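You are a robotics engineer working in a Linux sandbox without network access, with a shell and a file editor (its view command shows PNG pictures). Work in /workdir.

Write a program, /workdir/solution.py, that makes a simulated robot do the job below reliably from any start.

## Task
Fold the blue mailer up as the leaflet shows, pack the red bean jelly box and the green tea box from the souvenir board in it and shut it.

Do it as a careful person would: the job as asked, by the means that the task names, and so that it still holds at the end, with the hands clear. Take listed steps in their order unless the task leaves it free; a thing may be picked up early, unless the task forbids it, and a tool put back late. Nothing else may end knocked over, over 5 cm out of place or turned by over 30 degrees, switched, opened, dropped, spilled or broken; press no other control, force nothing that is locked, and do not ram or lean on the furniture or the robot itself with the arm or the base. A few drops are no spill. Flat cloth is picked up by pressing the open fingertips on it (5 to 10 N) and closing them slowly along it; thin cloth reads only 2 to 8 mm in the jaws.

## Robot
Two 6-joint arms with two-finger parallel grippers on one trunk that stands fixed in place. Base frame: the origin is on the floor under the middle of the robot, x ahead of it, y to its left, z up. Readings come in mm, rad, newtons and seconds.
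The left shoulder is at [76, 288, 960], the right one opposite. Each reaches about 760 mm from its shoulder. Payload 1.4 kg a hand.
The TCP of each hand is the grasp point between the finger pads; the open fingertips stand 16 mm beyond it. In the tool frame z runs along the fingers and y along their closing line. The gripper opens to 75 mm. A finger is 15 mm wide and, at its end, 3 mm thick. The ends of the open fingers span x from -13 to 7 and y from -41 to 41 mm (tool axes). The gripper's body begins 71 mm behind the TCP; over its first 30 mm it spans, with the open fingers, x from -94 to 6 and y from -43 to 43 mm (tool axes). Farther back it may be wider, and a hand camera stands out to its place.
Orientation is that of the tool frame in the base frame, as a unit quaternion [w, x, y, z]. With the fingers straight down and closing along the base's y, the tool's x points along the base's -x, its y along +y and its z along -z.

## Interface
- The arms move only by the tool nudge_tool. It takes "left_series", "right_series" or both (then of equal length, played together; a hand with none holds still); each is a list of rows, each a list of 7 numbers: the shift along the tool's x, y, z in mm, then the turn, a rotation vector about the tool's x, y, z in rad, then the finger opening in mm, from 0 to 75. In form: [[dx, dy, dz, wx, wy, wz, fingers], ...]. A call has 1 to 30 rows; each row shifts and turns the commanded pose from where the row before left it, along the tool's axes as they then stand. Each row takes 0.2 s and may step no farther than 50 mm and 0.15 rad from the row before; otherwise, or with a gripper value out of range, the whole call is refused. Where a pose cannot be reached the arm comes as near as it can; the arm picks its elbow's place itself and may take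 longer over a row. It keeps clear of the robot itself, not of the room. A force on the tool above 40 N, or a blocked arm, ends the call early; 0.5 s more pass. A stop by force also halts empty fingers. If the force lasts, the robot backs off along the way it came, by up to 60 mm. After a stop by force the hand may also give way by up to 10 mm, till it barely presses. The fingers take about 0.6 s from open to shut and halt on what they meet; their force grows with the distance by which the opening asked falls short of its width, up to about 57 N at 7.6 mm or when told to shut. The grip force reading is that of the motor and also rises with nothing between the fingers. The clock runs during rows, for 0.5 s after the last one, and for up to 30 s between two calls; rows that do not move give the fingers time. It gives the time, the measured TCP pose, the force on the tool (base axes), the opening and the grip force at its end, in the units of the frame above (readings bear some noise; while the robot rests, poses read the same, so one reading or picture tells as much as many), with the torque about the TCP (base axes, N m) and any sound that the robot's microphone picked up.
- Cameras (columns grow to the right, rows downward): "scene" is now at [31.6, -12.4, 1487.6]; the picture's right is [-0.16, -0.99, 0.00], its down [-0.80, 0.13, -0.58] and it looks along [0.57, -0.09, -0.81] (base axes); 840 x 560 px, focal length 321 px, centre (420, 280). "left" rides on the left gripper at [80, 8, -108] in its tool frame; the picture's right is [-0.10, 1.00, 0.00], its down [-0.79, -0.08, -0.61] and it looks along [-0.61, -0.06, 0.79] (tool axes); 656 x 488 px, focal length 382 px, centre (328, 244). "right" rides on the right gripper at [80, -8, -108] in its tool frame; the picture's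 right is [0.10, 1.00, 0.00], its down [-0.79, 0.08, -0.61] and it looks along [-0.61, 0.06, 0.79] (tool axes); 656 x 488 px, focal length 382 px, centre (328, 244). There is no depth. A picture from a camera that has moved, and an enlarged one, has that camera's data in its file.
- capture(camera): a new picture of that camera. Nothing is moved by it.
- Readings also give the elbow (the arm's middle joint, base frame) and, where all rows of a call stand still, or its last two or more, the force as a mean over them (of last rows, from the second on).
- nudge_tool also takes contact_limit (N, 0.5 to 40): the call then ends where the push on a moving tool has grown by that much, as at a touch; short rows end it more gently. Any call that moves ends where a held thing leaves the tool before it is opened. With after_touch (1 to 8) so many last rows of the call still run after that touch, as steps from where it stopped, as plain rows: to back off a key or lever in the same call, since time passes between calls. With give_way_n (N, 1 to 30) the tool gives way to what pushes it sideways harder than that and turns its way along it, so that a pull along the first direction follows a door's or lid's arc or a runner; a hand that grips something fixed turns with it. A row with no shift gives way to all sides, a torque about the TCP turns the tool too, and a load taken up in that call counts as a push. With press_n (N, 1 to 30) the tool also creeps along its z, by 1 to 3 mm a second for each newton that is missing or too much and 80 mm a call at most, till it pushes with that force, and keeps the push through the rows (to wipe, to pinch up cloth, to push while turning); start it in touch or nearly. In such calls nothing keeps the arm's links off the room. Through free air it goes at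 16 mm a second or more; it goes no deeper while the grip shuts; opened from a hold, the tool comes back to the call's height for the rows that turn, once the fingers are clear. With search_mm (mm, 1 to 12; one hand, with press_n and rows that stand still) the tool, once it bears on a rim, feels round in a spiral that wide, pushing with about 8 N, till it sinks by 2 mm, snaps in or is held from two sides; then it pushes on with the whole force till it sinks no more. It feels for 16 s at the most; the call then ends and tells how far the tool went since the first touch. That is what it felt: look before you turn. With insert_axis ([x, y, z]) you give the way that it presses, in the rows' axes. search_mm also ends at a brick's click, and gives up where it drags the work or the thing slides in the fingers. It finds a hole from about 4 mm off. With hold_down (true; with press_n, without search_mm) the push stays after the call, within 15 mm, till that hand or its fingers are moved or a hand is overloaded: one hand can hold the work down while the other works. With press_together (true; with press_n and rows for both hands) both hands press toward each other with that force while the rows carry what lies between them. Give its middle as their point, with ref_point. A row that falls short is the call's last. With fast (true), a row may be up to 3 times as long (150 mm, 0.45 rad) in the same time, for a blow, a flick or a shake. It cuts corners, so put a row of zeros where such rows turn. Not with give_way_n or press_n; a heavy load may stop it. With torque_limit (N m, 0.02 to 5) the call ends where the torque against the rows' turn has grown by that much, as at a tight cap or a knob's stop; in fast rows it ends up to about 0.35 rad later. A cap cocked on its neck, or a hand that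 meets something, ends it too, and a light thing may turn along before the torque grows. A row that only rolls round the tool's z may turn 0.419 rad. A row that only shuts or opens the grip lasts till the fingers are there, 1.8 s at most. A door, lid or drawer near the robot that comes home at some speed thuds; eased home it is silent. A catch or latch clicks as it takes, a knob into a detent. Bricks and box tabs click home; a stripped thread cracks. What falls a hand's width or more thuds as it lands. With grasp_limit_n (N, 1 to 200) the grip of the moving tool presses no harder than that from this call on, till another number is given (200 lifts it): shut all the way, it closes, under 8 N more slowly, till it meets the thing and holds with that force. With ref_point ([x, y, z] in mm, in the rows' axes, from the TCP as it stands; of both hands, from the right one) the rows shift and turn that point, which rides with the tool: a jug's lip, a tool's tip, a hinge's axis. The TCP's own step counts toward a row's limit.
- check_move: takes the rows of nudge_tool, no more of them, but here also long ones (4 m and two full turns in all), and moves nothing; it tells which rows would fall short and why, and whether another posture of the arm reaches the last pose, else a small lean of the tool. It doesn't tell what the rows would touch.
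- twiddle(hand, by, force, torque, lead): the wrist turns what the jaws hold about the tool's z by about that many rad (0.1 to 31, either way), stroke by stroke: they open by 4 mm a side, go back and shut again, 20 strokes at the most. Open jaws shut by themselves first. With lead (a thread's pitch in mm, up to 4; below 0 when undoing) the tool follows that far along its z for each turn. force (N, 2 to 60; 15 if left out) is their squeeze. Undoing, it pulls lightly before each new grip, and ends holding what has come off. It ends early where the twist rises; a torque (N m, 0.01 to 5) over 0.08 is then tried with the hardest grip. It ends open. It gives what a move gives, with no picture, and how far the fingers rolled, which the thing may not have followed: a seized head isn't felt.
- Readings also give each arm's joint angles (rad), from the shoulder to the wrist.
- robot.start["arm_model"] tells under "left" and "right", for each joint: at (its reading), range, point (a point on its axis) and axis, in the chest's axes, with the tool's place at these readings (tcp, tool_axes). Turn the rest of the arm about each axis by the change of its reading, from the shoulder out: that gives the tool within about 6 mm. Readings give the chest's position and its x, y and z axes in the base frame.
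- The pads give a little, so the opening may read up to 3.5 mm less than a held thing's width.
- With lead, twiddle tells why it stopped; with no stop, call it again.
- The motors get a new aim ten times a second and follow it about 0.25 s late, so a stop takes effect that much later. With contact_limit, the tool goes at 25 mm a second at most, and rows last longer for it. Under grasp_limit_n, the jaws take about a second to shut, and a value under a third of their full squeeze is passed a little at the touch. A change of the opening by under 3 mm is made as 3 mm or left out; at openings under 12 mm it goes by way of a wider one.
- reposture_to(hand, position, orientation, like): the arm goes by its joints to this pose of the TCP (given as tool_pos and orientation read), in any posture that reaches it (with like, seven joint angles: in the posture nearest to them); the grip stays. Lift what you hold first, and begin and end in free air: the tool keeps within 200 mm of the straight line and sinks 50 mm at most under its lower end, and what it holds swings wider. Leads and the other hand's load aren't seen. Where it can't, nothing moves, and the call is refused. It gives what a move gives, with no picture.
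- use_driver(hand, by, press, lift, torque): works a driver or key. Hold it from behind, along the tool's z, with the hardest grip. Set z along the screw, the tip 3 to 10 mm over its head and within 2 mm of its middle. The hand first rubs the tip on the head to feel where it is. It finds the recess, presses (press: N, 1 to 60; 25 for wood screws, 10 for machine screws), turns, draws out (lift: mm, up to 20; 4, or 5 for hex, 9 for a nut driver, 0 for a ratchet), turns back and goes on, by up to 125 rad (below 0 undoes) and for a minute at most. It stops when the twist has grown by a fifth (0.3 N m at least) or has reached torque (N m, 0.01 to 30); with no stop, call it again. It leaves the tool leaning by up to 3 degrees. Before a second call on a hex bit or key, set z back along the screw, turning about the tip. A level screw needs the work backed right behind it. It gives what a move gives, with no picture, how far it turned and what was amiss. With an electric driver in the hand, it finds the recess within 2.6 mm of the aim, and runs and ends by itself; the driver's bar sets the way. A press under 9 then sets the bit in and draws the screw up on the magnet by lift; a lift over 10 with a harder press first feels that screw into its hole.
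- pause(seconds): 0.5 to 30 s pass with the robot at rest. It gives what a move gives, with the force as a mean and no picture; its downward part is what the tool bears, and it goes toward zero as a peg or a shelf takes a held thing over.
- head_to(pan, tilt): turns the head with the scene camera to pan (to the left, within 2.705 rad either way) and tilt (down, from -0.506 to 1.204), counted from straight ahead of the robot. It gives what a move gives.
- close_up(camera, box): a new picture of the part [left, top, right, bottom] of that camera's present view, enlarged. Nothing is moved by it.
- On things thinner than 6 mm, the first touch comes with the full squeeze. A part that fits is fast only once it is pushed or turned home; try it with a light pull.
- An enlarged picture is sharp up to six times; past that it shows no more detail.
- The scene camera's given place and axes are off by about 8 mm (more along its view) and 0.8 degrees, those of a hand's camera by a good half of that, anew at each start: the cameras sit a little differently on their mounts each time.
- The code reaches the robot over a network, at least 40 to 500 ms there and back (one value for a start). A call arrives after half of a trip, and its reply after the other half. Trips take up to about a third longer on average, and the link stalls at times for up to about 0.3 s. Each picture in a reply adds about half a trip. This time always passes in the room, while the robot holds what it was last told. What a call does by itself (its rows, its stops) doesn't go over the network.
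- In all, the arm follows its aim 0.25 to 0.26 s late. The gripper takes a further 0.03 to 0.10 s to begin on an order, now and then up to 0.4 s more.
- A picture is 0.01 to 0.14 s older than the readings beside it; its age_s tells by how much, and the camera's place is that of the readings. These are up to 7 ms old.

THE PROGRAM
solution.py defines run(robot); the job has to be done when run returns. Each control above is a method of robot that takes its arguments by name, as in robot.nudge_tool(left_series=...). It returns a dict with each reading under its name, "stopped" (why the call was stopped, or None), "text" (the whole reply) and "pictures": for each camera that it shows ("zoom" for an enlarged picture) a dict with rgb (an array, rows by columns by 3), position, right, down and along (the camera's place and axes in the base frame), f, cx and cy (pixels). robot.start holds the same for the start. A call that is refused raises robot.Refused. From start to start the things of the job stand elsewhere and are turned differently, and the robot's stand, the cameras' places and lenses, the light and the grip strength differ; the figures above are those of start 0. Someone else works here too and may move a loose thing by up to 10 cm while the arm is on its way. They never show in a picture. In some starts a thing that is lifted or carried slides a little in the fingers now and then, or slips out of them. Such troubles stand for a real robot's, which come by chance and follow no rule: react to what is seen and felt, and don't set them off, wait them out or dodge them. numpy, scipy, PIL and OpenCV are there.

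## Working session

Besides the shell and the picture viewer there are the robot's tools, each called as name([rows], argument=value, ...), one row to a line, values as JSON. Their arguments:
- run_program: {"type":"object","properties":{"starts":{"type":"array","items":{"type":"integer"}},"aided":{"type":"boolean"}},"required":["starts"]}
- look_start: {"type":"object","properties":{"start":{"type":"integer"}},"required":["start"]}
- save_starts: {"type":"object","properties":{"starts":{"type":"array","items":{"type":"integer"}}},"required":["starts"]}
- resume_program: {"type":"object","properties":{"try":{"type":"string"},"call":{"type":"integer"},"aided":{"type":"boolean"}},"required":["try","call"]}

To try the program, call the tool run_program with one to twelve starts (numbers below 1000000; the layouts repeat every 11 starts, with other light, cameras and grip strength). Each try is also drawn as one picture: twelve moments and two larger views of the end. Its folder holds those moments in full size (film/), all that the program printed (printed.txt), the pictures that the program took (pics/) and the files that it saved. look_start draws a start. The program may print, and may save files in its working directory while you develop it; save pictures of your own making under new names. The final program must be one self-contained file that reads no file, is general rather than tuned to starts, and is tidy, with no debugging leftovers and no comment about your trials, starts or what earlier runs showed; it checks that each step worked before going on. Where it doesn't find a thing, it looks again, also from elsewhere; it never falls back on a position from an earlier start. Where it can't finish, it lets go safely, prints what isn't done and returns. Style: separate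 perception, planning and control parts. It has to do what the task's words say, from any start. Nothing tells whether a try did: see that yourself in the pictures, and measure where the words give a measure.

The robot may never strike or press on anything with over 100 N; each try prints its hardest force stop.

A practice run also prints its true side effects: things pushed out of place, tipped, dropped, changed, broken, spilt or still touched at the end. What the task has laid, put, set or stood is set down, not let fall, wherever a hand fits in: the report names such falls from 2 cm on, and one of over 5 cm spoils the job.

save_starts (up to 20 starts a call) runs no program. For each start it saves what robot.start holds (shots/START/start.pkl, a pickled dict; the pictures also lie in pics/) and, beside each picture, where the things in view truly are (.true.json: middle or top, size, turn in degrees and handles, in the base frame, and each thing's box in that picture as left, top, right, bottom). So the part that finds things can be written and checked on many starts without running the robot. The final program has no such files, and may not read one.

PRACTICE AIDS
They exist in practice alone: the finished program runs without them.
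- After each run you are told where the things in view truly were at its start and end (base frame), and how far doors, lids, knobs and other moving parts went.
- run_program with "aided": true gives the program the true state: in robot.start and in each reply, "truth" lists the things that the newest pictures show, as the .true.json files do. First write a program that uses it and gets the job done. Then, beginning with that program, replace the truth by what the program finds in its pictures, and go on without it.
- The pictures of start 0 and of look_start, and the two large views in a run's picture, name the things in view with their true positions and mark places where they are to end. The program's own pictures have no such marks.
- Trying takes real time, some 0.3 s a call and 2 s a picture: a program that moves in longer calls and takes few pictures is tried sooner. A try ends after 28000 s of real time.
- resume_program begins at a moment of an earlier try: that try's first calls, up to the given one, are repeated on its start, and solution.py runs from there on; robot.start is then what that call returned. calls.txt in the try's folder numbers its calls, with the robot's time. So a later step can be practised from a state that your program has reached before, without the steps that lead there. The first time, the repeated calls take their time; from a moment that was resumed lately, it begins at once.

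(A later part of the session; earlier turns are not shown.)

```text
truly, at the end (base frame, mm): blue mailer middle [422.0, 90.0, 736.0], turned -90.0 degrees; souvenir board middle [467.0, -367.0, 740.0], turned -151.0 degrees; blue mailer left wall top middle [422.0, 180.0, 801.0], turned to 86.8 degrees (shut 90.0, open 0.0); blue mailer left front ear middle [390.0, 180.0, 768.0], turned to 89.5 degrees (shut 90.0, open 0.0); blue mailer left outer wall middle [422.0, 183.0, 769.0], turned to 89.6 degrees (shut 90.0, open 0.0); blue mailer left inner wall middle [422.0, 176.0, 770.0], turned to 92.6 degrees (shut 90.0, open 0.0); blue mailer left lid wing middle [423.0, 168.0, 775.0], turned to 99.1 degrees (shut 90.0, open 0.0)
truly, parts that move: blue mailer right inner wall turns from 90 (shut) to 0 (open) degrees: 0 at the start, 0 to 104 on the way, 98.5 at the end; blue mailer right wall top turns from 90 (shut) to 0 (open) degrees: 0 at the start, -0.3 to 98.9 on the way, 80.8 at the end; blue mailer right outer wall turns from 90 (shut) to 0 (open) degrees: -0 at the start, -0.1 to 90.4 on the way, 89.6 at the end; blue mailer right front ear turns from 90 (shut) to 0 (open) degrees: -0 at the start, -12.9 to 155.1 on the way, 89.5 at the end; blue mailer right back ear turns from 90 (shut) to 0 (open) degrees: 0 at the start, -36.8 to 148.9 on the way, 89.5 at the end; blue mailer right lid wing turns from 90 (shut) to 0 (open) degrees: 0 at the start, 0 to 162.8 on the way, 96.3 at the end; blue mailer front wall turns from 90 (shut) to 0 (open) degrees: 0 at the start, 0 to 142.6 on the way, 89.4 at the end; blue mailer left front ear turns from 90 (shut) to 0 (open) degrees: -0 at the start, -12.9 to 153.6 on the way, 89.5 at the end
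DONE rais-front ! rais-front ~ rais-tuck ~ lift-lid fold-the fold-the ~ fold-bearL fold-bearR fold-fearL fold-fearR rais-L set-back roll-L rais-R roll-R pack-red pack-green ! pack-green fold-wingL fold-wingR bend-tuck tuck-lid shut-lid The mailer is folded up, packed and shut. cpu 115 wall 1896

start 71: the program ran to its end; ended at 1495 s after 766 calls; force stops 0; side effects: none; picture: runs/088_start71/film.png
truly, at the start (base frame, mm): blue mailer middle [441.0, 222.0, 742.0], turned -67.0 degrees; red bean jelly box middle [571.0, -101.0, 756.0], turned -116.0 degrees; blue mailer inside top [444.0, 224.0, 744.0], turned -67.0 degrees; green tea box middle [663.0, -146.0, 756.0], turned -116.0 degrees; blue mailer left front ear middle [315.0, 293.0, 742.0], turned to -0.0 degrees (shut 90.0, open 0.0); blue mailer front wall middle [359.0, 187.0, 742.0], turned to 0.0 degrees (shut 90.0, open 0.0); blue mailer left outer wall middle [391.0, 338.0, 742.0], turned to -0.0 degrees (shut 90.0, open 0.0); blue mailer left wall top middle [376.0, 371.0, 742.0], turned to 0.0 degrees (shut 90.0, open 0.0); blue mailer left inner wall middle [362.0, 403.0, 742.0], turned to 0.0 degrees (shut 90.0, open 0.0); blue mailer right front ear middle [406.0, 82.0, 742.0], turned to -0.0 degrees (shut 90.0, open 0.0); blue mailer left back ear middle [475.0, 363.0, 742.0], turned to 0.0 degrees (shut 90.0, open 0.0); blue mailer back wall middle [523.0, 258.0, 742.0], turned to -0.0 degrees (shut 90.0, open 0.0); blue mailer right outer wall middle [491.0, 107.0, 742.0], turned to -0.0 degrees (shut 90.0, open 0.0); blue mailer right wall top middle [505.0, 74.0, 742.0], turned to 0.0 degrees (shut 90.0, open 0.0); blue mailer right back ear middle [567.0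, 151.0, 742.0], turned to 0.0 degrees (shut 90.0, open 0.0); blue mailer right inner wall middle [519.0, 41.0, 742.0], turned to 0.0 degrees (shut 90.0, open 0.0)
truly, at the end (base frame, mm): blue mailer middle [414.0, 170.0, 742.0], turned -89.0 degrees; blue mailer left wall top middle [412.0, 260.0, 807.0], turned to 85.7 degrees (shut 90.0, open 0.0); blue mailer left front ear middle [381.0, 260.0, 774.0], turned to 89.5 degrees (shut 90.0, open 0.0); blue mailer left outer wall middle [412.0, 264.0, 775.0], turned to 89.6 degrees (shut 90.0, open 0.0); blue mailer left inner wall middle [412.0, 257.0, 776.0], turned to 93.6 degrees (shut 90.0, open 0.0); blue mailer left lid wing middle [414.0, 249.0, 781.0], turned to 98.8 degrees (shut 90.0, open 0.0); blue mailer lid middle [414.0, 170.0, 805.0], turned to 91.4 degrees (shut 90.0, open 0.0); blue mailer front wall middle [357.0, 169.0, 774.0], turned to 89.4 degrees (shut 90.0, open 0.0); blue mailer tuck flap middle [360.0, 169.0, 773.0], turned to 88.2 degrees (shut 90.0, open 0.0); blue mailer back wall middle [470.0, 171.0, 775.0], turned to 91.0 degrees (shut 90.0, open 0.0)
truly, parts that move: blue mailer left front ear turns from 90 (shut) to 0 (open) degrees: -0 at the start, -6.2 to 147.4 on the way, 89.5 at the end; blue mailer front wall turns from 90 (shut) to 0 (open) degrees: 0 at the start, 0 to 139.1 on the way, 89.4 at the end; blue mailer left outer wall turns from 90 (shut) to 0 (open) degrees: -0 at the start, -0 to 90.4 on the way, 89.6 at the end; blue mailer left wall top turns from 90 (shut) to 0 (open) degrees: 0 at the start, -0.1 to 97.4 on the way, 85.7 at the end; blue mailer left inner wall turns from 90 (shut) to 0 (open) degrees: 0 at the start, -0.1 to 103.5 on the way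, 93.6 at the end; blue mailer right front ear turns from 90 (shut) to 0 (open) degrees: -0 at the start, -6.2 to 150 on the way, 89.5 at the end; blue mailer left back ear turns from 90 (shut) to 0 (open) degrees: 0 at the start, -27.9 to 144.2 on the way, 89.5 at the end; blue mailer back wall turns from 90 (shut) to 0 (open) degrees: -0 at the start, -0.3 to 148.3 on the way, 91 at the end
DONE rais-front rais-front ~ rais-tuck lift-lid fold-the fold-the ~ fold-bearL fold-bearR fold-fearL fold-fearR rais-L set-back roll-L rais-R roll-R pack-red pack-green ! pack-green fold-wingL fold-wingR bend-tuck tuck-lid shut-lid The mailer is folded up, packed and shut. cpu 107 wall 2039

start 72: the program ran to its end; ended at 1615 s after 805 calls; force stops 1, the hardest at 40 N; side effects: none; picture: runs/088_start72/film.png
truly, at the start (base frame, mm): blue mailer middle [471.0, 229.0, 750.0], turned 52.0 degrees; red bean jelly box middle [443.0, -77.0, 765.0], turned -144.0 degrees; blue mailer inside top [468.0, 231.0, 751.0], turned 52.0 degrees; green tea box middle [496.0, -149.0, 764.0], turned -144.0 degrees; blue mailer tuck flap middle [267.0, 390.0, 750.0], turned to -0.0 degrees (shut 90.0, open 0.0); blue mailer right lid wing middle [398.0, 421.0, 750.0], turned to 0.0 degrees (shut 90.0, open 0.0); blue mailer lid middle [332.0, 338.0, 750.0], turned to -0.0 degrees (shut 90.0, open 0.0); blue mailer left lid wing middle [267.0, 255.0, 750.0], turned to 0.0 degrees (shut 90.0, open 0.0); blue mailer back wall middle [401.0, 284.0, 750.0], turned to -0.0 degrees (shut 90.0, open 0.0); blue mailer right back ear middle [473.0, 373.0, 750.0], turned to 0.0 degrees (shut 90.0, open 0.0); blue mailer left back ear middle [331.0, 192.0, 750.0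], turned to 0.0 degrees (shut 90.0, open 0.0); souvenir board middle [471.0, -115.0, 754.0], turned -144.0 degrees; blue mailer right outer wall middle [549.0, 328.0, 750.0], turned to -0.0 degrees (shut 90.0, open 0.0); blue mailer right wall top middle [571.0, 356.0, 750.0], turned to 0.0 degrees (shut 90.0, open 0.0)
truly, at the end (base frame, mm): blue mailer middle [412.0, 154.0, 750.0], turned -81.0 degrees; blue mailer left wall top middle [398.0, 243.0, 815.0], turned to 84.5 degrees (shut 90.0, open 0.0); blue mailer left front ear middle [366.0, 238.0, 781.0], turned to 89.5 degrees (shut 90.0, open 0.0); blue mailer left outer wall middle [397.0, 246.0, 783.0], turned to 89.6 degrees (shut 90.0, open 0.0); blue mailer left inner wall middle [398.0, 239.0, 784.0], turned to 94.8 degrees (shut 90.0, open 0.0); blue mailer left lid wing middle [401.0, 231.0, 789.0], turned to 99.2 degrees (shut 90.0, open 0.0); blue mailer lid middle [413.0, 154.0, 813.0], turned to 91.3 degrees (shut 90.0, open 0.0); blue mailer front wall middle [356.0, 145.0, 782.0], turned to 89.3 degrees (shut 90.0, open 0.0); blue mailer tuck flap middle [359.0, 145.0, 781.0], turned to 88.3 degrees (shut 90.0, open 0.0); blue mailer back wall middle [468.0, 163.0, 783.0], turned to 91.1 degrees (shut 90.0, open 0.0)
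truly, parts that move: blue mailer tuck flap turns from 90 (shut) to 0 (open) degrees: -0 at the start, -10 to 112.9 on the way, 88.3 at the end; blue mailer right lid wing turns from 90 (shut) to 0 (open) degrees: 0 at the start, 0 to 168.6 on the way, 100.3 at the end; blue mailer lid turns from 90 (shut) to 0 (open) degrees: -0 at the start, -39.4 to 91.3 on the way, 91.3 at the end; blue mailer left lid wing turns from 90 (shut) to 0 (open) degrees: 0 at the start, 0 to 167.2 on the way, 99.2 at the end; blue mailer back wall turns from 90 (shut) to 0 (open) degrees: -0 at the start, -0 to 148.1 on the way, 91.1 at the end; blue mailer right back ear turns from 90 (shut) to 0 (open) degrees: 0 at the start, -27.8 to 145.7 on the way, 89.5 at the end; blue mailer left back ear turns from 90 (shut) to 0 (open) degrees: 0 at the start, -27.8 to 148.6 on the way, 89.5 at the end; blue mailer right outer wall turns from 90 (shut) to 0 (open) degrees: -0 at the start, -0 to 90.4 on the way, 89.6 at the end
DONE rais-front rais-tuck rais-tuck rais-tuck ~ lift-lid fold-the ~ fold-the ~ ~ fold-bearL ~ fold-bearR fold-fearL fold-fearR rais-L set-back roll-L ! roll-L rais-R ~ roll-R pack-red pack-green fold-wingL fold-wingR bend-tuck tuck-lid shut-lid The mailer is folded up, packed and shut. cpu 139 wall 2224

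start 74: the program ran to its end; ended at 1573 s after 870 calls; force stops 0; side effects: none; picture: runs/088_start74/film.png
truly, at the start (base frame, mm): blue mailer middle [451.0, 256.0, 744.0], turned -89.0 degrees; red bean jelly box middle [445.0, -146.0, 759.0], turned -98.0 degrees; blue mailer inside top [455.0, 256.0, 746.0], turned -89.0 degrees; green tea box middle [542.0, -159.0, 758.0], turned -98.0 degrees; blue mailer front wall middle [362.0, 255.0, 744.0], turned to 0.0 degrees (shut 90.0, open 0.0); blue mailer right front ear middle [365.0, 140.0, 744.0], turned to -0.0 degrees (shut 90.0, open 0.0); blue mailer left front ear middle [361.0, 370.0, 744.0], turned to -0.0 degrees (shut 90.0, open 0.0); blue mailer right outer wall middle [453.0, 130.0, 744.0], turned to -0.0 degrees (shut 90.0, open 0.0); blue mailer left outer wall middle [449.0, 382.0, 744.0], turned to -0.0 degrees (shut 90.0, open 0.0); blue mailer right wall top middle [453.0, 94.0, 744.0], turned to 0.0 degrees (shut 90.0, open 0.0); blue mailer left wall top middle [448.0, 418.0, 744.0], turned to 0.0 degrees (shut 90.0, open 0.0); blue mailer back wall middle [540.0, 257.0, 744.0], turned to -0.0 degrees (shut 90.0, open 0.0); blue mailer right inner wall middle [454.0, 59.0, 744.0], turned to 0.0 degrees (shut 90.0, open 0.0); blue mailer left inner wall middle [448.0, 453.0, 744.0], turned to 0.0 degrees (shut 90.0, open 0.0); blue mailer right back ear middle [540.0, 142.0, 744.0], turned to 0.0 degrees (shut 90.0, open 0.0); blue mailer left back ear middle [537.0, 372.0, 744.0], turned to 0.0 degrees (shut 90.0, open 0.0)
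truly, at the end (base frame, mm): blue mailer middle [455.0, 121.0, 744.0], turned -71.0 degrees; red bean jelly box middle [456.0, 149.0, 756.0], turned 18.0 degrees; green tea box middle [474.0, 94.0, 755.0], turned -163.0 degrees; blue mailer left wall top middle [426.0, 206.0, 809.0], turned to 89.9 degrees (shut 90.0, open 0.0); blue mailer left outer wall middle [425.0, 210.0, 777.0], turned to 89.6 degrees (shut 90.0, open 0.0); blue mailer left inner wall middle [427.0, 203.0, 777.0], turned to 89.4 degrees (shut 90.0, open 0.0); blue mailer left lid wing middle [431.0, 197.0, 783.0], turned to 94.8 degrees (shut 90.0, open 0.0); blue mailer lid middle [456.0, 121.0, 807.0], turned to 91.4 degrees (shut 90.0, open 0.0)
truly, parts that move: blue mailer front wall turns from 90 (shut) to 0 (open) degrees: 0 at the start, -0.6 to 139.2 on the way, 89.4 at the end; blue mailer right front ear turns from 90 (shut) to 0 (open) degrees: -0 at the start, -6.5 to 150.2 on the way, 89.5 at the end; blue mailer left front ear turns from 90 (shut) to 0 (open) degrees: -0 at the start, -6.7 to 152.2 on the way, 89.5 at the end; blue mailer right outer wall turns from 90 (shut) to 0 (open) degrees: -0 at the start, -0.1 to 90.4 on the way, 89.6 at the end; blue mailer left outer wall turns from 90 (shut) to 0 (open) degrees: -0 at the start, -10.7 to 90.4 on the way, 89.6 at the end; blue mailer right wall top turns from 90 (shut) to 0 (open) degrees: 0 at the start, -0.3 to 98.7 on the way, 82.1 at the end; blue mailer left wall top turns from 90 (shut) to 0 (open) degrees: 0 at the start, 0 to 97.9 on the way, 89.9 at the end; blue mailer back wall turns from 90 (shut) to 0 (open) degrees: -0 at the start, -0.1 to 150.8 on the way, 91 at the end
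DONE rais-fearL ~ rais-front rais-tuck lift-lid ~ fold-the ~ fold-the ~ fold-bearL ~ ~ fold-bearR fold-fearL fold-fearR rais-L set-back ~ roll-L rais-R roll-R pack-red ! pack-red ~ pack-green fold-wingL fold-wingR bend-tuck tuck-lid tuck-lid shut-lid The mailer is folded up, packed and shut. cpu 139 wall 2174

start 75: the program ran to its end; ended at 1782 s after 950 calls; force stops 2, the hardest at 40 N; side effects: none; picture: runs/088_start75/film.png
truly, at the start (base frame, mm): blue mailer middle [380.0, 290.0, 748.0], turned -90.0 degrees; red bean jelly box middle [583.0, -46.0, 763.0], turned 47.0 degrees; blue mailer inside top [384.0, 290.0, 749.0], turned -90.0 degrees; green tea box middle [511.0, 20.0, 763.0], turned 47.0 degrees; blue mailer front wall middle [291.0, 290.0, 748.0], turned to 0.0 degrees (shut 90.0, open 0.0); blue mailer left front ear middle [293.0, 405.0, 748.0], turned to -0.0 degrees (shut 90.0, open 0.0); blue mailer left outer wall middle [381.0, 416.0, 748.0], turned to -0.0 degrees (shut 90.0, open 0.0); blue mailer left wall top middle [381.0, 451.0, 748.0], turned to 0.0 degrees (shut 90.0, open 0.0); blue mailer right front ear middle [292.0, 175.0, 748.0], turned to -0.0 degrees (shut 90.0, open 0.0); blue mailer back wall middle [469.0, 289.0, 748.0], turned to -0.0 degrees (shut 90.0, open 0.0); blue mailer right outer wall middle [379.0, 164.0, 748.0], turned to -0.0 degrees (shut 90.0, open 0.0); blue mailer left inner wall middle [381.0, 487.0, 748.0], turned to 0.0 degrees (shut 90.0, open 0.0); blue mailer left back ear middle [468.0, 404.0, 748.0], turned to 0.0 degrees (shut 90.0, open 0.0); blue mailer right wall top middle [379.0, 128.0, 748.0], turned to 0.0 degrees (shut 90.0, open 0.0); blue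 mailer right back ear middle [467.0, 174.0, 748.0], turned to 0.0 degrees (shut 90.0, open 0.0); blue mailer right inner wall middle [379.0, 92.0, 748.0], turned to 0.0 degrees (shut 90.0, open 0.0)
truly, at the end (base frame, mm): blue mailer middle [397.0, 198.0, 748.0], turned -64.0 degrees; green tea box middle [395.0, 228.0, 759.0], turned 24.0 degrees; blue mailer left wall top middle [358.0, 279.0, 813.0], turned to 86.6 degrees (shut 90.0, open 0.0); blue mailer left outer wall middle [357.0, 282.0, 781.0], turned to 89.6 degrees (shut 90.0, open 0.0); blue mailer left inner wall middle [360.0, 275.0, 781.0], turned to 92.8 degrees (shut 90.0, open 0.0); blue mailer left lid wing middle [365.0, 269.0, 787.0], turned to 97.8 degrees (shut 90.0, open 0.0); blue mailer left front ear middle [330.0, 265.0, 779.0], turned to 89.5 degrees (shut 90.0, open 0.0); blue mailer lid middle [398.0, 198.0, 811.0], turned to 91.4 degrees (shut 90.0, open 0.0); blue mailer back wall middle [448.0, 222.0, 781.0], turned to 91.0 degrees (shut 90.0, open 0.0); blue mailer tuck flap middle [349.0, 174.0, 779.0], turned to 88.2 degrees (shut 90.0, open 0.0); blue mailer front wall middle [346.0, 173.0, 780.0], turned to 89.4 degrees (shut 90.0, open 0.0); blue mailer right wall top middle [436.0, 116.0, 813.0], turned to 82.6 degrees (shut 90.0, open 0.0); blue mailer right lid wing middle [433.0, 126.0, 787.0], turned to 96.0 degrees (shut 90.0, open 0.0); blue mailer right inner wall middle [435.0, 120.0, 782.0], turned to 96.7 degrees (shut 90.0, open 0.0); blue mailer right front ear middle [408.0, 103.0, 779.0], turned to 89.5 degrees (shut 90.0, open 0.0); blue mailer right outer wall middle [438.0, 113.0, 781.0], turned to 89.6 degrees (shut 90.0, open 0.0)
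truly, parts that move: blue mailer front wall turns from 90 (shut) to 0 (open) degrees: 0 at the start, 0 to 138.9 on the way, 89.4 at the end; blue mailer left front ear turns from 90 (shut) to 0 (open) degrees: -0 at the start, -5.9 to 155.2 on the way, 89.5 at the end; blue mailer left outer wall turns from 90 (shut) to 0 (open) degrees: -0 at the start, -0.2 to 90.4 on the way, 89.6 at the end; blue mailer left wall top turns from 90 (shut) to 0 (open) degrees: 0 at the start, -0.3 to 98.5 on the way, 86.6 at the end; blue mailer right front ear turns from 90 (shut) to 0 (open) degrees: -0 at the start, -5.9 to 150.4 on the way, 89.5 at the end; blue mailer back wall turns from 90 (shut) to 0 (open) degrees: -0 at the start, -0.3 to 150.4 on the way, 91 at the end; blue mailer right outer wall turns from 90 (shut) to 0 (open) degrees: -0 at the start, -0 to 90.4 on the way, 89.6 at the end; blue mailer left inner wall turns from 90 (shut) to 0 (open) degrees: 0 at the start, 0 to 106.7 on the way, 92.8 at the end
DONE rais-front ! rais-front ! ~ ! rais-front ~ rais-tuck rais-tuck ~ lift-lid fold-the ~ fold-the ~ ~ fold-bearL ~ fold-bearR fold-fearL fold-fearR rais-L set-back ~ ~ set-back roll-L rais-R roll-R ~ pack-red pack-green fold-wingL fold-wingR bend-tuck tuck-lid shut-lid The mailer is folded up, packed and shut. cpu 177 wall 2467

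start 76: the program ran to its end; ended at 1479 s after 754 calls; force stops 0; side effects: none; picture: runs/088_start76/film.png
truly, at the start (base frame, mm): blue mailer middle [426.0, 267.0, 747.0], turned -61.0 degrees; red bean jelly box middle [577.0, -98.0, 762.0], turned 8.0 degrees; blue mailer inside top [430.0, 269.0, 748.0], turned -61.0 degrees; green tea box middle [564.0, -5.0, 761.0], turned 8.0 degrees; blue mailer front wall middle [349.0, 224.0, 747.0], turned to 0.0 degrees (shut 90.0, open 0.0); blue mailer left front ear middle [294.0, 325.0, 747.0], turned to -0.0 degrees (shut 90.0, open 0.0); blue mailer left outer wall middle [365.0, 377.0, 747.0], turned to -0.0 degrees (shut 90.0, open 0.0); blue mailer right front ear middle [406.0, 124.0, 747.0], turned to -0.0 degrees (shut 90.0, open 0.0); blue mailer left wall top middle [347.0, 409.0, 747.0], turned to 0.0 degrees (shut 90.0, open 0.0); blue mailer left inner wall middle [330.0, 439.0, 747.0], turned to 0.0 degrees (shut 90.0, open 0.0); blue mailer right outer wall middle [488.0, 157.0, 747.0], turned to -0.0 degrees (shut 90.0, open 0.0); blue mailer back wall middle [504.0, 311.0, 747.0], turned to -0.0 degrees (shut 90.0, open 0.0); blue mailer left back ear middle [447.0, 411.0, 747.0], turned to 0.0 degrees (shut 90.0, open 0.0); blue mailer right wall top middle [505.0, 126.0, 747.0], turned to 0.0 degrees (shut 90.0, open 0.0); blue mailer right back ear middle [559.0, 210.0, 747.0], turned to 0.0 degrees (shut 90.0, open 0.0); blue mailer right inner wall middle [523.0, 95.0, 747.0], turned to 0.0 degrees (shut 90.0, open 0.0)
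truly, at the end (base frame, mm): blue mailer middle [402.0, 178.0, 747.0], turned -63.0 degrees; green tea box middle [410.0, 195.0, 758.0], turned 27.0 degrees; blue mailer left wall top middle [360.0, 258.0, 812.0], turned to 84.6 degrees (shut 90.0, open 0.0); blue mailer left outer wall middle [359.0, 261.0, 780.0], turned to 89.6 degrees (shut 90.0, open 0.0); blue mailer left lid wing middle [365.0, 251.0, 786.0], turned to 89.2 degrees (shut 90.0, open 0.0); blue mailer left inner wall middle [362.0, 254.0, 781.0], turned to 94.7 degrees (shut 90.0, open 0.0); blue mailer left front ear middle [332.0, 243.0, 778.0], turned to 89.5 degrees (shut 90.0, open 0.0); blue mailer lid middle [402.0, 178.0, 810.0], turned to 91.4 degrees (shut 90.0, open 0.0); blue mailer back wall middle [451.0, 204.0, 780.0], turned to 91.0 degrees (shut 90.0, open 0.0); blue mailer tuck flap middle [354.0, 153.0, 778.0], turned to 88.2 degrees (shut 90.0, open 0.0); blue mailer front wall middle [351.0, 152.0, 779.0], turned to 89.4 degrees (shut 90.0, open 0.0)
truly, parts that move: blue mailer front wall turns from 90 (shut) to 0 (open) degrees: 0 at the start, 0 to 137.8 on the way, 89.4 at the end; blue mailer left front ear turns from 90 (shut) to 0 (open) degrees: -0 at the start, -4.3 to 154.5 on the way, 89.5 at the end; blue mailer left outer wall turns from 90 (shut) to 0 (open) degrees: -0 at the start, -0 to 90.4 on the way, 89.6 at the end; blue mailer right front ear turns from 90 (shut) to 0 (open) degrees: -0 at the start, -4.3 to 149.8 on the way, 89.5 at the end; blue mailer left wall top turns from 90 (shut) to 0 (open) degrees: 0 at the start, 0 to 97.8 on the way, 84.6 at the end; blue mailer left inner wall turns from 90 (shut) to 0 (open) degrees: 0 at the start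, 0 to 108.8 on the way, 94.7 at the end; blue mailer right outer wall turns from 90 (shut) to 0 (open) degrees: -0 at the start, -0.1 to 90.4 on the way, 89.6 at the end; blue mailer back wall turns from 90 (shut) to 0 (open) degrees: -0 at the start, -0.2 to 147.9 on the way, 91 at the end
DONE rais-front rais-front ~ rais-tuck ~ lift-lid fold-the ~ fold-the ~ fold-bearL fold-bearR fold-fearL fold-fearR rais-L set-back roll-L rais-R roll-R pack-red ~ pack-green fold-wingL fold-wingR bend-tuck tuck-lid shut-lid The mailer is folded up, packed and shut. cpu 149 wall 2001

start 84: the program ran to its end; ended at 1846 s after 912 calls; force stops 0; side effects: none; picture: runs/088_start84/film.png
truly, at the start (base frame, mm): blue mailer middle [492.0, 360.0, 741.0], turned -77.0 degrees; red bean jelly box middle [403.0, -84.0, 757.0], turned -112.0 degrees; blue mailer inside top [496.0, 360.0, 743.0], turned -77.0 degrees; green tea box middle [490.0, -119.0, 756.0], turned -112.0 degrees; blue mailer left front ear middle [380.0, 451.0, 741.0], turned to -0.0 degrees (shut 90.0, open 0.0); blue mailer left inner wall middle [446.0, 551.0, 741.0], turned to 0.0 degrees (shut 90.0, open 0.0); souvenir board middle [449.0, -102.0, 745.0], turned -112.0 degrees; blue mailer left wall top middle [454.0, 517.0, 741.0], turned to 0.0 degrees (shut 90.0, open 0.0); blue mailer left outer wall middle [462.0, 482.0, 741.0], turned to -0.0 degrees (shut 90.0, open 0.0); blue mailer front wall middle [405.0, 339.0, 741.0], turned to 0.0 degrees (shut 90.0, open 0.0); blue mailer left back ear middle [550.0, 492.0, 741.0], turned to 0.0 degrees (shut 90.0, open 0.0)
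truly, at the end (base frame, mm): blue mailer middle [414.0, 137.0, 741.0], turned -63.0 degrees; red bean jelly box middle [436.0, 111.0, 753.0], turned -155.0 degrees; blue mailer inside top [418.0, 138.0, 743.0], turned -63.0 degrees; green tea box middle [407.0, 164.0, 753.0], turned -154.0 degrees; blue mailer left wall top middle [373.0, 217.0, 807.0], turned to 85.4 degrees (shut 90.0, open 0.0); blue mailer left outer wall middle [372.0, 220.0, 774.0], turned to 89.6 degrees (shut 90.0, open 0.0); blue mailer left inner wall middle [375.0, 214.0, 775.0], turned to 93.9 degrees (shut 90.0, open 0.0); blue mailer left lid wing middle [379.0, 209.0, 780.0], turned to 93.7 degrees (shut 90.0, open 0.0); blue mailer left front ear middle [345.0, 202.0, 773.0], turned to 89.5 degrees (shut 90.0, open 0.0); blue mailer lid middle [414.0, 137.0, 804.0], turned to 91.4 degrees (shut 90.0, open 0.0); blue mailer back wall middle [464.0, 162.0, 774.0], turned to 91.0 degrees (shut 90.0, open 0.0); blue mailer tuck flap middle [366.0, 112.0, 773.0], turned to 88.2 degrees (shut 90.0, open 0.0); blue mailer front wall middle [363.0, 111.0, 774.0], turned to 89.3 degrees (shut 90.0, open 0.0)
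truly, parts that move: blue mailer left front ear turns from 90 (shut) to 0 (open) degrees: -0 at the start, -4.6 to 158.6 on the way, 89.5 at the end; blue mailer left inner wall turns from 90 (shut) to 0 (open) degrees: 0 at the start, 0 to 109.8 on the way, 93.9 at the end; blue mailer left wall top turns from 90 (shut) to 0 (open) degrees: 0 at the start, 0 to 98.3 on the way, 85.4 at the end; blue mailer left outer wall turns from 90 (shut) to 0 (open) degrees: -0 at the start, -4.6 to 90.4 on the way, 89.6 at the end; blue mailer front wall turns from 90 (shut) to 0 (open) degrees: 0 at the start, -0.4 to 137.9 on the way, 89.3 at the end; blue mailer left back ear turns from 90 (shut) to 0 (open) degrees: 0 at the start, -34.6 to 145 on the way, 89.5 at the end; blue mailer right front ear turns from 90 (shut) to 0 (open) degrees: -0 at the start, -4.3 to 155.7 on the way, 89.5 at the end; blue mailer back wall turns from 90 (shut) to 0 (open) degrees: -0 at the start, -0.1 to 149.8 on the way, 91 at the end
DONE rais-fearL ~ rais-front rais-tuck lift-lid flat-fearL ~ fold-the fold-the ~ fold-bearL ~ fold-bearR fold-fearL fold-fearR rais-L set-back roll-L rais-R ~ roll-R roll-R pack-red pack-green fold-wingL fold-wingR ! fold-wingR bend-tuck ~ tuck-lid shut-lid The mailer is folded up, packed and shut. cpu 129 wall 2534

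start 95: the program ran to its end; ended at 434 s after 227 calls; force stops 0; side effects: none; picture: runs/088_start95/film.png
truly, at the start (base frame, mm): blue mailer middle [492.0, 359.0, 741.0], turned -77.0 degrees; red bean jelly box middle [403.0, -84.0, 757.0], turned -112.0 degrees; blue mailer inside top [496.0, 360.0, 743.0], turned -77.0 degrees; green tea box middle [490.0, -119.0, 756.0], turned -112.0 degrees; blue mailer front wall middle [405.0, 339.0, 741.0], turned to 0.0 degrees (shut 90.0, open 0.0); blue mailer left front ear middle [380.0, 451.0, 741.0], turned to -0.0 degrees (shut 90.0, open 0.0); blue mailer right front ear middle [433.0, 227.0, 741.0], turned to -0.0 degrees (shut 90.0, open 0.0); blue mailer left outer wall middle [463.0, 482.0, 741.0], turned to -0.0 degrees (shut 90.0, open 0.0); blue mailer left wall top middle [454.0, 517.0, 741.0], turned to 0.0 degrees (shut 90.0, open 0.0); blue mailer right outer wall middle [521.0, 237.0, 741.0], turned to -0.0 degrees (shut 90.0, open 0.0); blue mailer left inner wall middle [446.0, 551.0, 741.0], turned to 0.0 degrees (shut 90.0, open 0.0); souvenir board middle [449.0, -102.0, 745.0], turned -112.0 degrees; blue mailer right wall top middle [529.0, 202.0, 741.0], turned to 0.0 degrees (shut 90.0, open 0.0); blue mailer back wall middle [578.0, 380.0, 741.0], turned to -0.0 degrees (shut 90.0, open 0.0); blue mailer right inner wall middle [538.0, 168.0, 741.0], turned to 0.0 degrees (shut 90.0, open 0.0); blue mailer left back ear middle [550.0, 492.0, 741.0], turned to 0.0 degrees (shut 90.0, open 0.0)
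truly, at the end (base frame, mm): blue mailer middle [419.0, 173.0, 793.0], turned -45.0 degrees; red bean jelly box middle [403.0, -84.0, 757.0], turned -112.0 degrees; blue mailer inside top [421.0, 175.0, 790.0], turned -45.0 degrees; green tea box middle [490.0, -119.0, 756.0], turned -112.0 degrees; blue mailer left inner wall middle [281.0, 314.0, 794.0], turned to 1.2 degrees (shut 90.0, open 0.0); blue mailer left front ear middle [337.0, 253.0, 865.0], turned to 7.8 degrees (shut 90.0, open 0.0); blue mailer left wall top middle [305.0, 288.0, 793.0], turned to 1.2 degrees (shut 90.0, open 0.0); blue mailer left outer wall middle [330.0, 262.0, 793.0], turned to 0.2 degrees (shut 90.0, open 0.0); blue mailer left back ear middle [377.0, 293.0, 742.0], turned to 0.0 degrees (shut 90.0, open 0.0); blue mailer left lid wing middle [446.0, 350.0, 742.0], turned to 0.4 degrees (shut 90.0, open 0.0); blue mailer front wall middle [416.0, 170.0, 868.0], turned to 65.9 degrees (shut 90.0, open 0.0); blue mailer lid middle [521.0, 274.0, 742.0], turned to 0.4 degrees (shut 90.0, open 0.0); blue mailer back wall middle [459.0, 213.0, 742.0], turned to 64.1 degrees (shut 90.0, open 0.0); blue mailer tuck flap middle [580.0, 333.0, 744.0], turned to 5.6 degrees (shut 90.0, open 0.0)
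truly, parts that move: blue mailer front wall turns from 90 (shut) to 0 (open) degrees: 0 at the start, -0.2 to 117.4 on the way, 65.9 at the end; blue mailer left front ear turns from 90 (shut) to 0 (open) degrees: -0 at the start, -0 to 10.1 on the way, 7.8 at the end; blue mailer right front ear turns from 90 (shut) to 0 (open) degrees: -0 at the start, -0 to 64.6 on the way, 21 at the end; blue mailer left outer wall turns from 90 (shut) to 0 (open) degrees: -0 at the start, -3.3 to 0.8 on the way, 0.2 at the end; blue mailer left wall top turns from 90 (shut) to 0 (open) degrees: 0 at the start, -0.1 to 1.2 on the way, 1.2 at the end; blue mailer right outer wall turns from 90 (shut) to 0 (open) degrees: -0 at the start, -11.7 to 2.7 on the way, 0 at the end; blue mailer left inner wall turns from 90 (shut) to 0 (open) degrees: 0 at the start, -0.1 to 1.2 on the way, 1.2 at the end; blue mailer right wall top turns from 90 (shut) to 0 (open) degrees: 0 at the start, 0 to 7.8 on the way, 1.1 at the end
DONE rais-fearL rais-fearR ~ rais-front rais-tuck lift-lid fold-the Gave up (the mailer was lost from sight): the mailer is not folded up, the red bean jelly  cpu 63 wall 578

start 83: the program ran to its end; ended at 1734 s after 815 calls; force stops 0; side effects: none; picture: runs/088_start83/film.png
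truly, at the start (base frame, mm): blue mailer middle [471.0, 228.0, 750.0], turned 52.0 degrees; red bean jelly box middle [443.0, -78.0, 765.0], turned -144.0 degrees; blue mailer inside top [468.0, 231.0, 751.0], turned 52.0 degrees; green tea box middle [496.0, -149.0, 764.0], turned -144.0 degrees; blue mailer left back ear middle [331.0, 192.0, 750.0], turned to 0.0 degrees (shut 90.0, open 0.0); blue mailer left lid wing middle [267.0, 254.0, 750.0], turned to 0.0 degrees (shut 90.0, open 0.0); blue mailer left wall top middle [371.0, 101.0, 750.0], turned to 0.0 degrees (shut 90.0, open 0.0); blue mailer left outer wall middle [393.0, 129.0, 750.0], turned to -0.0 degrees (shut 90.0, open 0.0); blue mailer left inner wall middle [349.0, 74.0, 750.0], turned to 0.0 degrees (shut 90.0, open 0.0); blue mailer back wall middle [401.0, 284.0, 750.0], turned to -0.0 degrees (shut 90.0, open 0.0); blue mailer lid middle [333.0, 338.0, 750.0], turned to -0.0 degrees (shut 90.0, open 0.0); blue mailer tuck flap middle [267.0, 389.0, 750.0], turned to -0.0 degrees (shut 90.0, open 0.0); blue mailer left front ear middle [469.0, 84.0, 750.0], turned to -0.0 degrees (shut 90.0, open 0.0); blue mailer front wall middle [541.0, 174.0, 750.0], turned to 0.0 degrees (shut 90.0, open 0.0); blue mailer right lid wing middle [398.0, 421.0, 750.0], turned to 0.0 degrees (shut 90.0, open 0.0); blue mailer right back ear middle [474.0, 373.0, 750.0], turned to 0.0 degrees (shut 90.0, open 0.0)
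truly, at the end (base frame, mm): blue mailer middle [409.0, 118.0, 750.0], turned -63.0 degrees; red bean jelly box middle [426.0, 97.0, 762.0], turned -160.0 degrees; green tea box middle [403.0, 146.0, 761.0], turned -152.0 degrees; blue mailer left wall top middle [369.0, 199.0, 815.0], turned to 84.9 degrees (shut 90.0, open 0.0); blue mailer left outer wall middle [367.0, 202.0, 783.0], turned to 89.6 degrees (shut 90.0, open 0.0); blue mailer left inner wall middle [371.0, 195.0, 784.0], turned to 94.4 degrees (shut 90.0, open 0.0); blue mailer left front ear middle [340.0, 184.0, 781.0], turned to 89.5 degrees (shut 90.0, open 0.0); blue mailer left lid wing middle [376.0, 188.0, 789.0], turned to 101.1 degrees (shut 90.0, open 0.0); blue mailer lid middle [410.0, 118.0, 813.0], turned to 91.4 degrees (shut 90.0, open 0.0); blue mailer back wall middle [459.0, 143.0, 783.0], turned to 91.0 degrees (shut 90.0, open 0.0); blue mailer tuck flap middle [361.0, 94.0, 781.0], turned to 88.2 degrees (shut 90.0, open 0.0); blue mailer front wall middle [359.0, 92.0, 782.0], turned to 89.4 degrees (shut 90.0, open 0.0)
truly, parts that move: blue mailer left back ear turns from 90 (shut) to 0 (open) degrees: 0 at the start, -33.1 to 143.9 on the way, 89.5 at the end; blue mailer left lid wing turns from 90 (shut) to 0 (open) degrees: 0 at the start, 0 to 170 on the way, 101.1 at the end; blue mailer left wall top turns from 90 (shut) to 0 (open) degrees: 0 at the start, -0.2 to 98.2 on the way, 84.9 at the end; blue mailer left outer wall turns from 90 (shut) to 0 (open) degrees: -0 at the start, -0 to 90.4 on the way, 89.6 at the end; blue mailer left inner wall turns from 90 (shut) to 0 (open) degrees: 0 at the start, -0.1 to 110.5 on the way, 94.4 at the end; blue mailer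 back wall turns from 90 (shut) to 0 (open) degrees: -0 at the start, -0 to 149.4 on the way, 91 at the end; blue mailer lid turns from 90 (shut) to 0 (open) degrees: -0 at the start, -39.4 to 91.4 on the way, 91.4 at the end; blue mailer tuck flap turns from 90 (shut) to 0 (open) degrees: -0 at the start, -8.4 to 115 on the way, 88.2 at the end
DONE rais-front rais-tuck rais-front rais-tuck ~ lift-lid ~ fold-the fold-the ~ fold-bearL ~ fold-bearR fold-fearL fold-fearR rais-L set-back roll-L rais-R roll-R pack-red ~ pack-green fold-wingL fold-wingR bend-tuck tuck-lid shut-lid The mailer is folded up, packed and shut. cpu 133 wall 2300
```

```bash
cd /workdir && sed -n 5,50p runs/088_start95/log.txt | cut -c1-110 | grep -v "half\|held\|drift"; for s in 66 70 71 74; do echo == $s; sed -n '/STEP pack/,/STEP fold in the lid/p' runs/088_start$s/log.txt | sed 's/array//g' | cut -c1-150 | grep -B4 -A7 PRINT | grep -v "FAIL left"; done
```

```text
SAW #64 0.80 fearR=3 x=496 y=363 yaw=-76 
STEP raise the flap fearL: left 0.0 0.0 #64 t=97
  grip #77 [-114  -89   -2] g58/12 F22,5
  roll #78 [-103  -86   18] g51/0 F21,4
SAW #83 0.82 fearL=12 y=359 
STEP raise the flap fearR: left 0.0 0.0 #83 t=130
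  grip #95 [112 -86  -3] g58/15 F22,4
  roll #96 [103 -85  17] g52/1 F23,5
SAW #101 0.85 fearR=23 
STEP raise the flap front: left inf inf #101 t=163
  SLIDE [435. 180.] -28 via [466. 269.] -52
  taken #106 [115 -75  25] g2/60 F1,1
  there #109 [286 -77  35] g2/60 F10,1
SAW #115 0.87 fearR=31 front=4 x=420 y=185 yaw=-30 
STEP raise the flap front: left 0.0 0.0 #115 t=195
  grip #127 [ 54 -86  -5] g68/12 F24,4
  roll #128 [ 56 -76  20] g62/6 F19,4
SAW #133 0.86 fearL=9 front=23 
STEP raise the flap tuck: left 0.0 0.0 #133 t=229
  grip #146 [-41 259  -3] g64/10 F21,5
  roll #147 [-44 248  19] g58/3 F20,4
SAW #152 0.89 tuck=19 
STEP lift the lid: left 5.8 5.8 #152 t=263
  taken #164 [  8 248  48] g2/60 F10,14
  up #166 [  6 -85 176] g2/60 F8,12
SAW #176 0.94 back=72 fearR=28 tuck=6 
STEP fold up the front wall: left 5.8 5.8 #176 t=326
  pinch #183 [ 56 -81  38] g2/60 F6,3
  turned #184 [ 60 -29  54] g2/61 F10,2
  8 N 119 #186 [ 60 -27  49] g4/10 F13,2
  10 N 121 #187 [ 60 -26  48] g4/10 F16,3
  13 N 124 #188 [ 60 -26  43] g4/8 F15,2
  16 N 136 #189 [ 55 -23  30] g4/6 F12,3
  18 N 147 #190 [ 50 -22  22] g4/6 F12,3
  18 N 148 #191 [ 50 -23  20] g4/5 F11,3
  17 N 151 #192 [ 50 -23  18] g4/5 F10,2
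  13 N 152 #193 [ 49 -23  18] g3/4 F9,3
  9 N 151 #194 [ 48 -22  18] g3/5 F4,3
  press #194 [ 48 -22  18] g3/5 F4,3
SAW #199 0.00 back=78 bearL=-5 bearR=115 fearL=17 fearR=31 front=124 innerL=127 innerR=90 lid=29 outerL=51 top
SAW #200 0.10 bearL=15 bearR=-34 fearL=43 fearR=28 front=75 innerL=1 innerR=0 lid=86 outerL=63 topL=1 topR=0 t
SAW #204 0.00 back=102 bearL=74 bearR=-0 fearL=7 fearR=-6 front=61 innerL=5 lid=0 outerL=75 topL=5 wingL=55 wi
SAW #205 0.12 back=73 bearL=9 bearR=-32 fearL=40 fearR=28 front=80 innerL=1 lid=87 outerL=63 topL=1 tuck=18 wi
== 66
STEP pack the green tea box: right 3.3 3.3 #550 t=1022
  above #553 [430 142  58] g75/0 F3,4
  gripped [ 0.5 -0.5  0.9] #559 [431 143  15] g42/8 F2,3
  STOP 560 stopped in row 8 (right hand): the held thing left the tool; the commanded pose is now the
PRINT Trying to pack the green tea box: the box is not in the fingers as it should be
  FAIL right miss [ 1.1 -0.1 -0.2] #563 [432 143  75] g11/0 F7,1 
SAW #577 0.74  
GOOD gre (([ 591.8, -304. ]), 63, ([75.8, 41.1, 20.8])) err [-1.6 -0.6 -0.5]
STEP pack the green tea box: right 3.3 3.3 #581 t=1055
  above #587 [436 142  59] g75/0 F1,3
PRINT Trying to pack the green tea box: the box is not where it was seen
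  FAIL right miss [-0.   1.1  0.1] #590 [436 142  59] g75/0 F1,3 
SAW #603 0.74  
GOOD gre (([ 574.2, -279.3]), 62, ([75.7, 41. , 20.8])) err [-1.8 -0.6 -0.5]
STEP pack the green tea box: right 3.3 3.3 #607 t=1078
  above #613 [412 126  61] g75/0 F11,3
  gripped [2.  1.2 1.1] #619 [410 126  15] g42/6 F6,2
== 70
GOOD red (([428.6,  66.6]), 1, ([84.6, 33.8, 21. ])) err [-1.6  0.1  0. ]
GOOD gre (([ 505.1, -399.3]), 29, ([69.9, 39.8, 20.6])) err [0.8 0.3 0. ]
STEP pack the green tea box: right 3.1 3.1 #551 t=1024
  above #553 [500  62  59] g75/0 F6,2
PRINT Trying to pack the green tea box: the box is not where it was seen
  FAIL right miss [ 0.2 -1.  -0.1] #556 [500  62  59] g75/0 F6,2 
SAW #569 0.78  
GOOD gre (([ 481.5, -332.1]), 32, ([69.9, 39.8, 20.6])) err [0.1 0.8 0. ]
STEP pack the green tea box: right 3.1 3.1 #573 t=1042
  above #578 [432  41  59] g75/0 F1,2
  gripped [-0.8  1.  -2. ] #583 [431  40  12] g39/5 F2,2
== 71
STEP pack the green tea box: right 6.7 6.7 #555 t=1106
  above #561 [311 243  63] g75/0 F9,3
  gripped [-1.4 -0.6 -1.9] #565 [312 242  15] g45/7 F6,2
  STOP 566 stopped in row 7 (right hand): the held thing left the tool; the commanded pose is now the
PRINT Trying to pack the green tea box: the box is not in the fingers as it should be
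  FAIL right miss [-1.3 -4.6 -8.6] #569 [312 239  67] g6/0 F8,1 
SAW #583 0.80  
GOOD gre (([ 661.5, -135.2]), 62, ([78.6, 41.6, 20.9])) err [-1.   0.3  0. ]
STEP pack the green tea box: right 6.7 6.7 #587 t=1147
  above #592 [309 241  63] g75/0 F2,5
  gripped [-0.2 -1.  -1.7] #597 [311 240  15] g45/9 F7,5
== 74
STEP pack the red bean jelly box: left 3.9 3.9 #558 t=1068
  above #563 [382   8  62] g75/0 F2,4
PRINT Trying to pack the red bean jelly box: the box is not where it was seen
  FAIL right miss [ 0.3  1.1 -0.6] #566 [ 707 -164  223] g30/0 F4,2 
SAW #581 0.81  
GOOD red (([ 451. , -145.2]), 83, ([87.8, 32.7, 20.5])) err [ 2.6 -1.2 -0.5]
GOOD gre (([ 545.5, -157.4]), 83, ([70.1, 39.7, 20.5])) err [ 0.1 -0.7  0. ]
STEP pack the red bean jelly box: left 3.9 3.9 #589 t=1099
  above #596 [380   3  57] g75/0 F5,2
```

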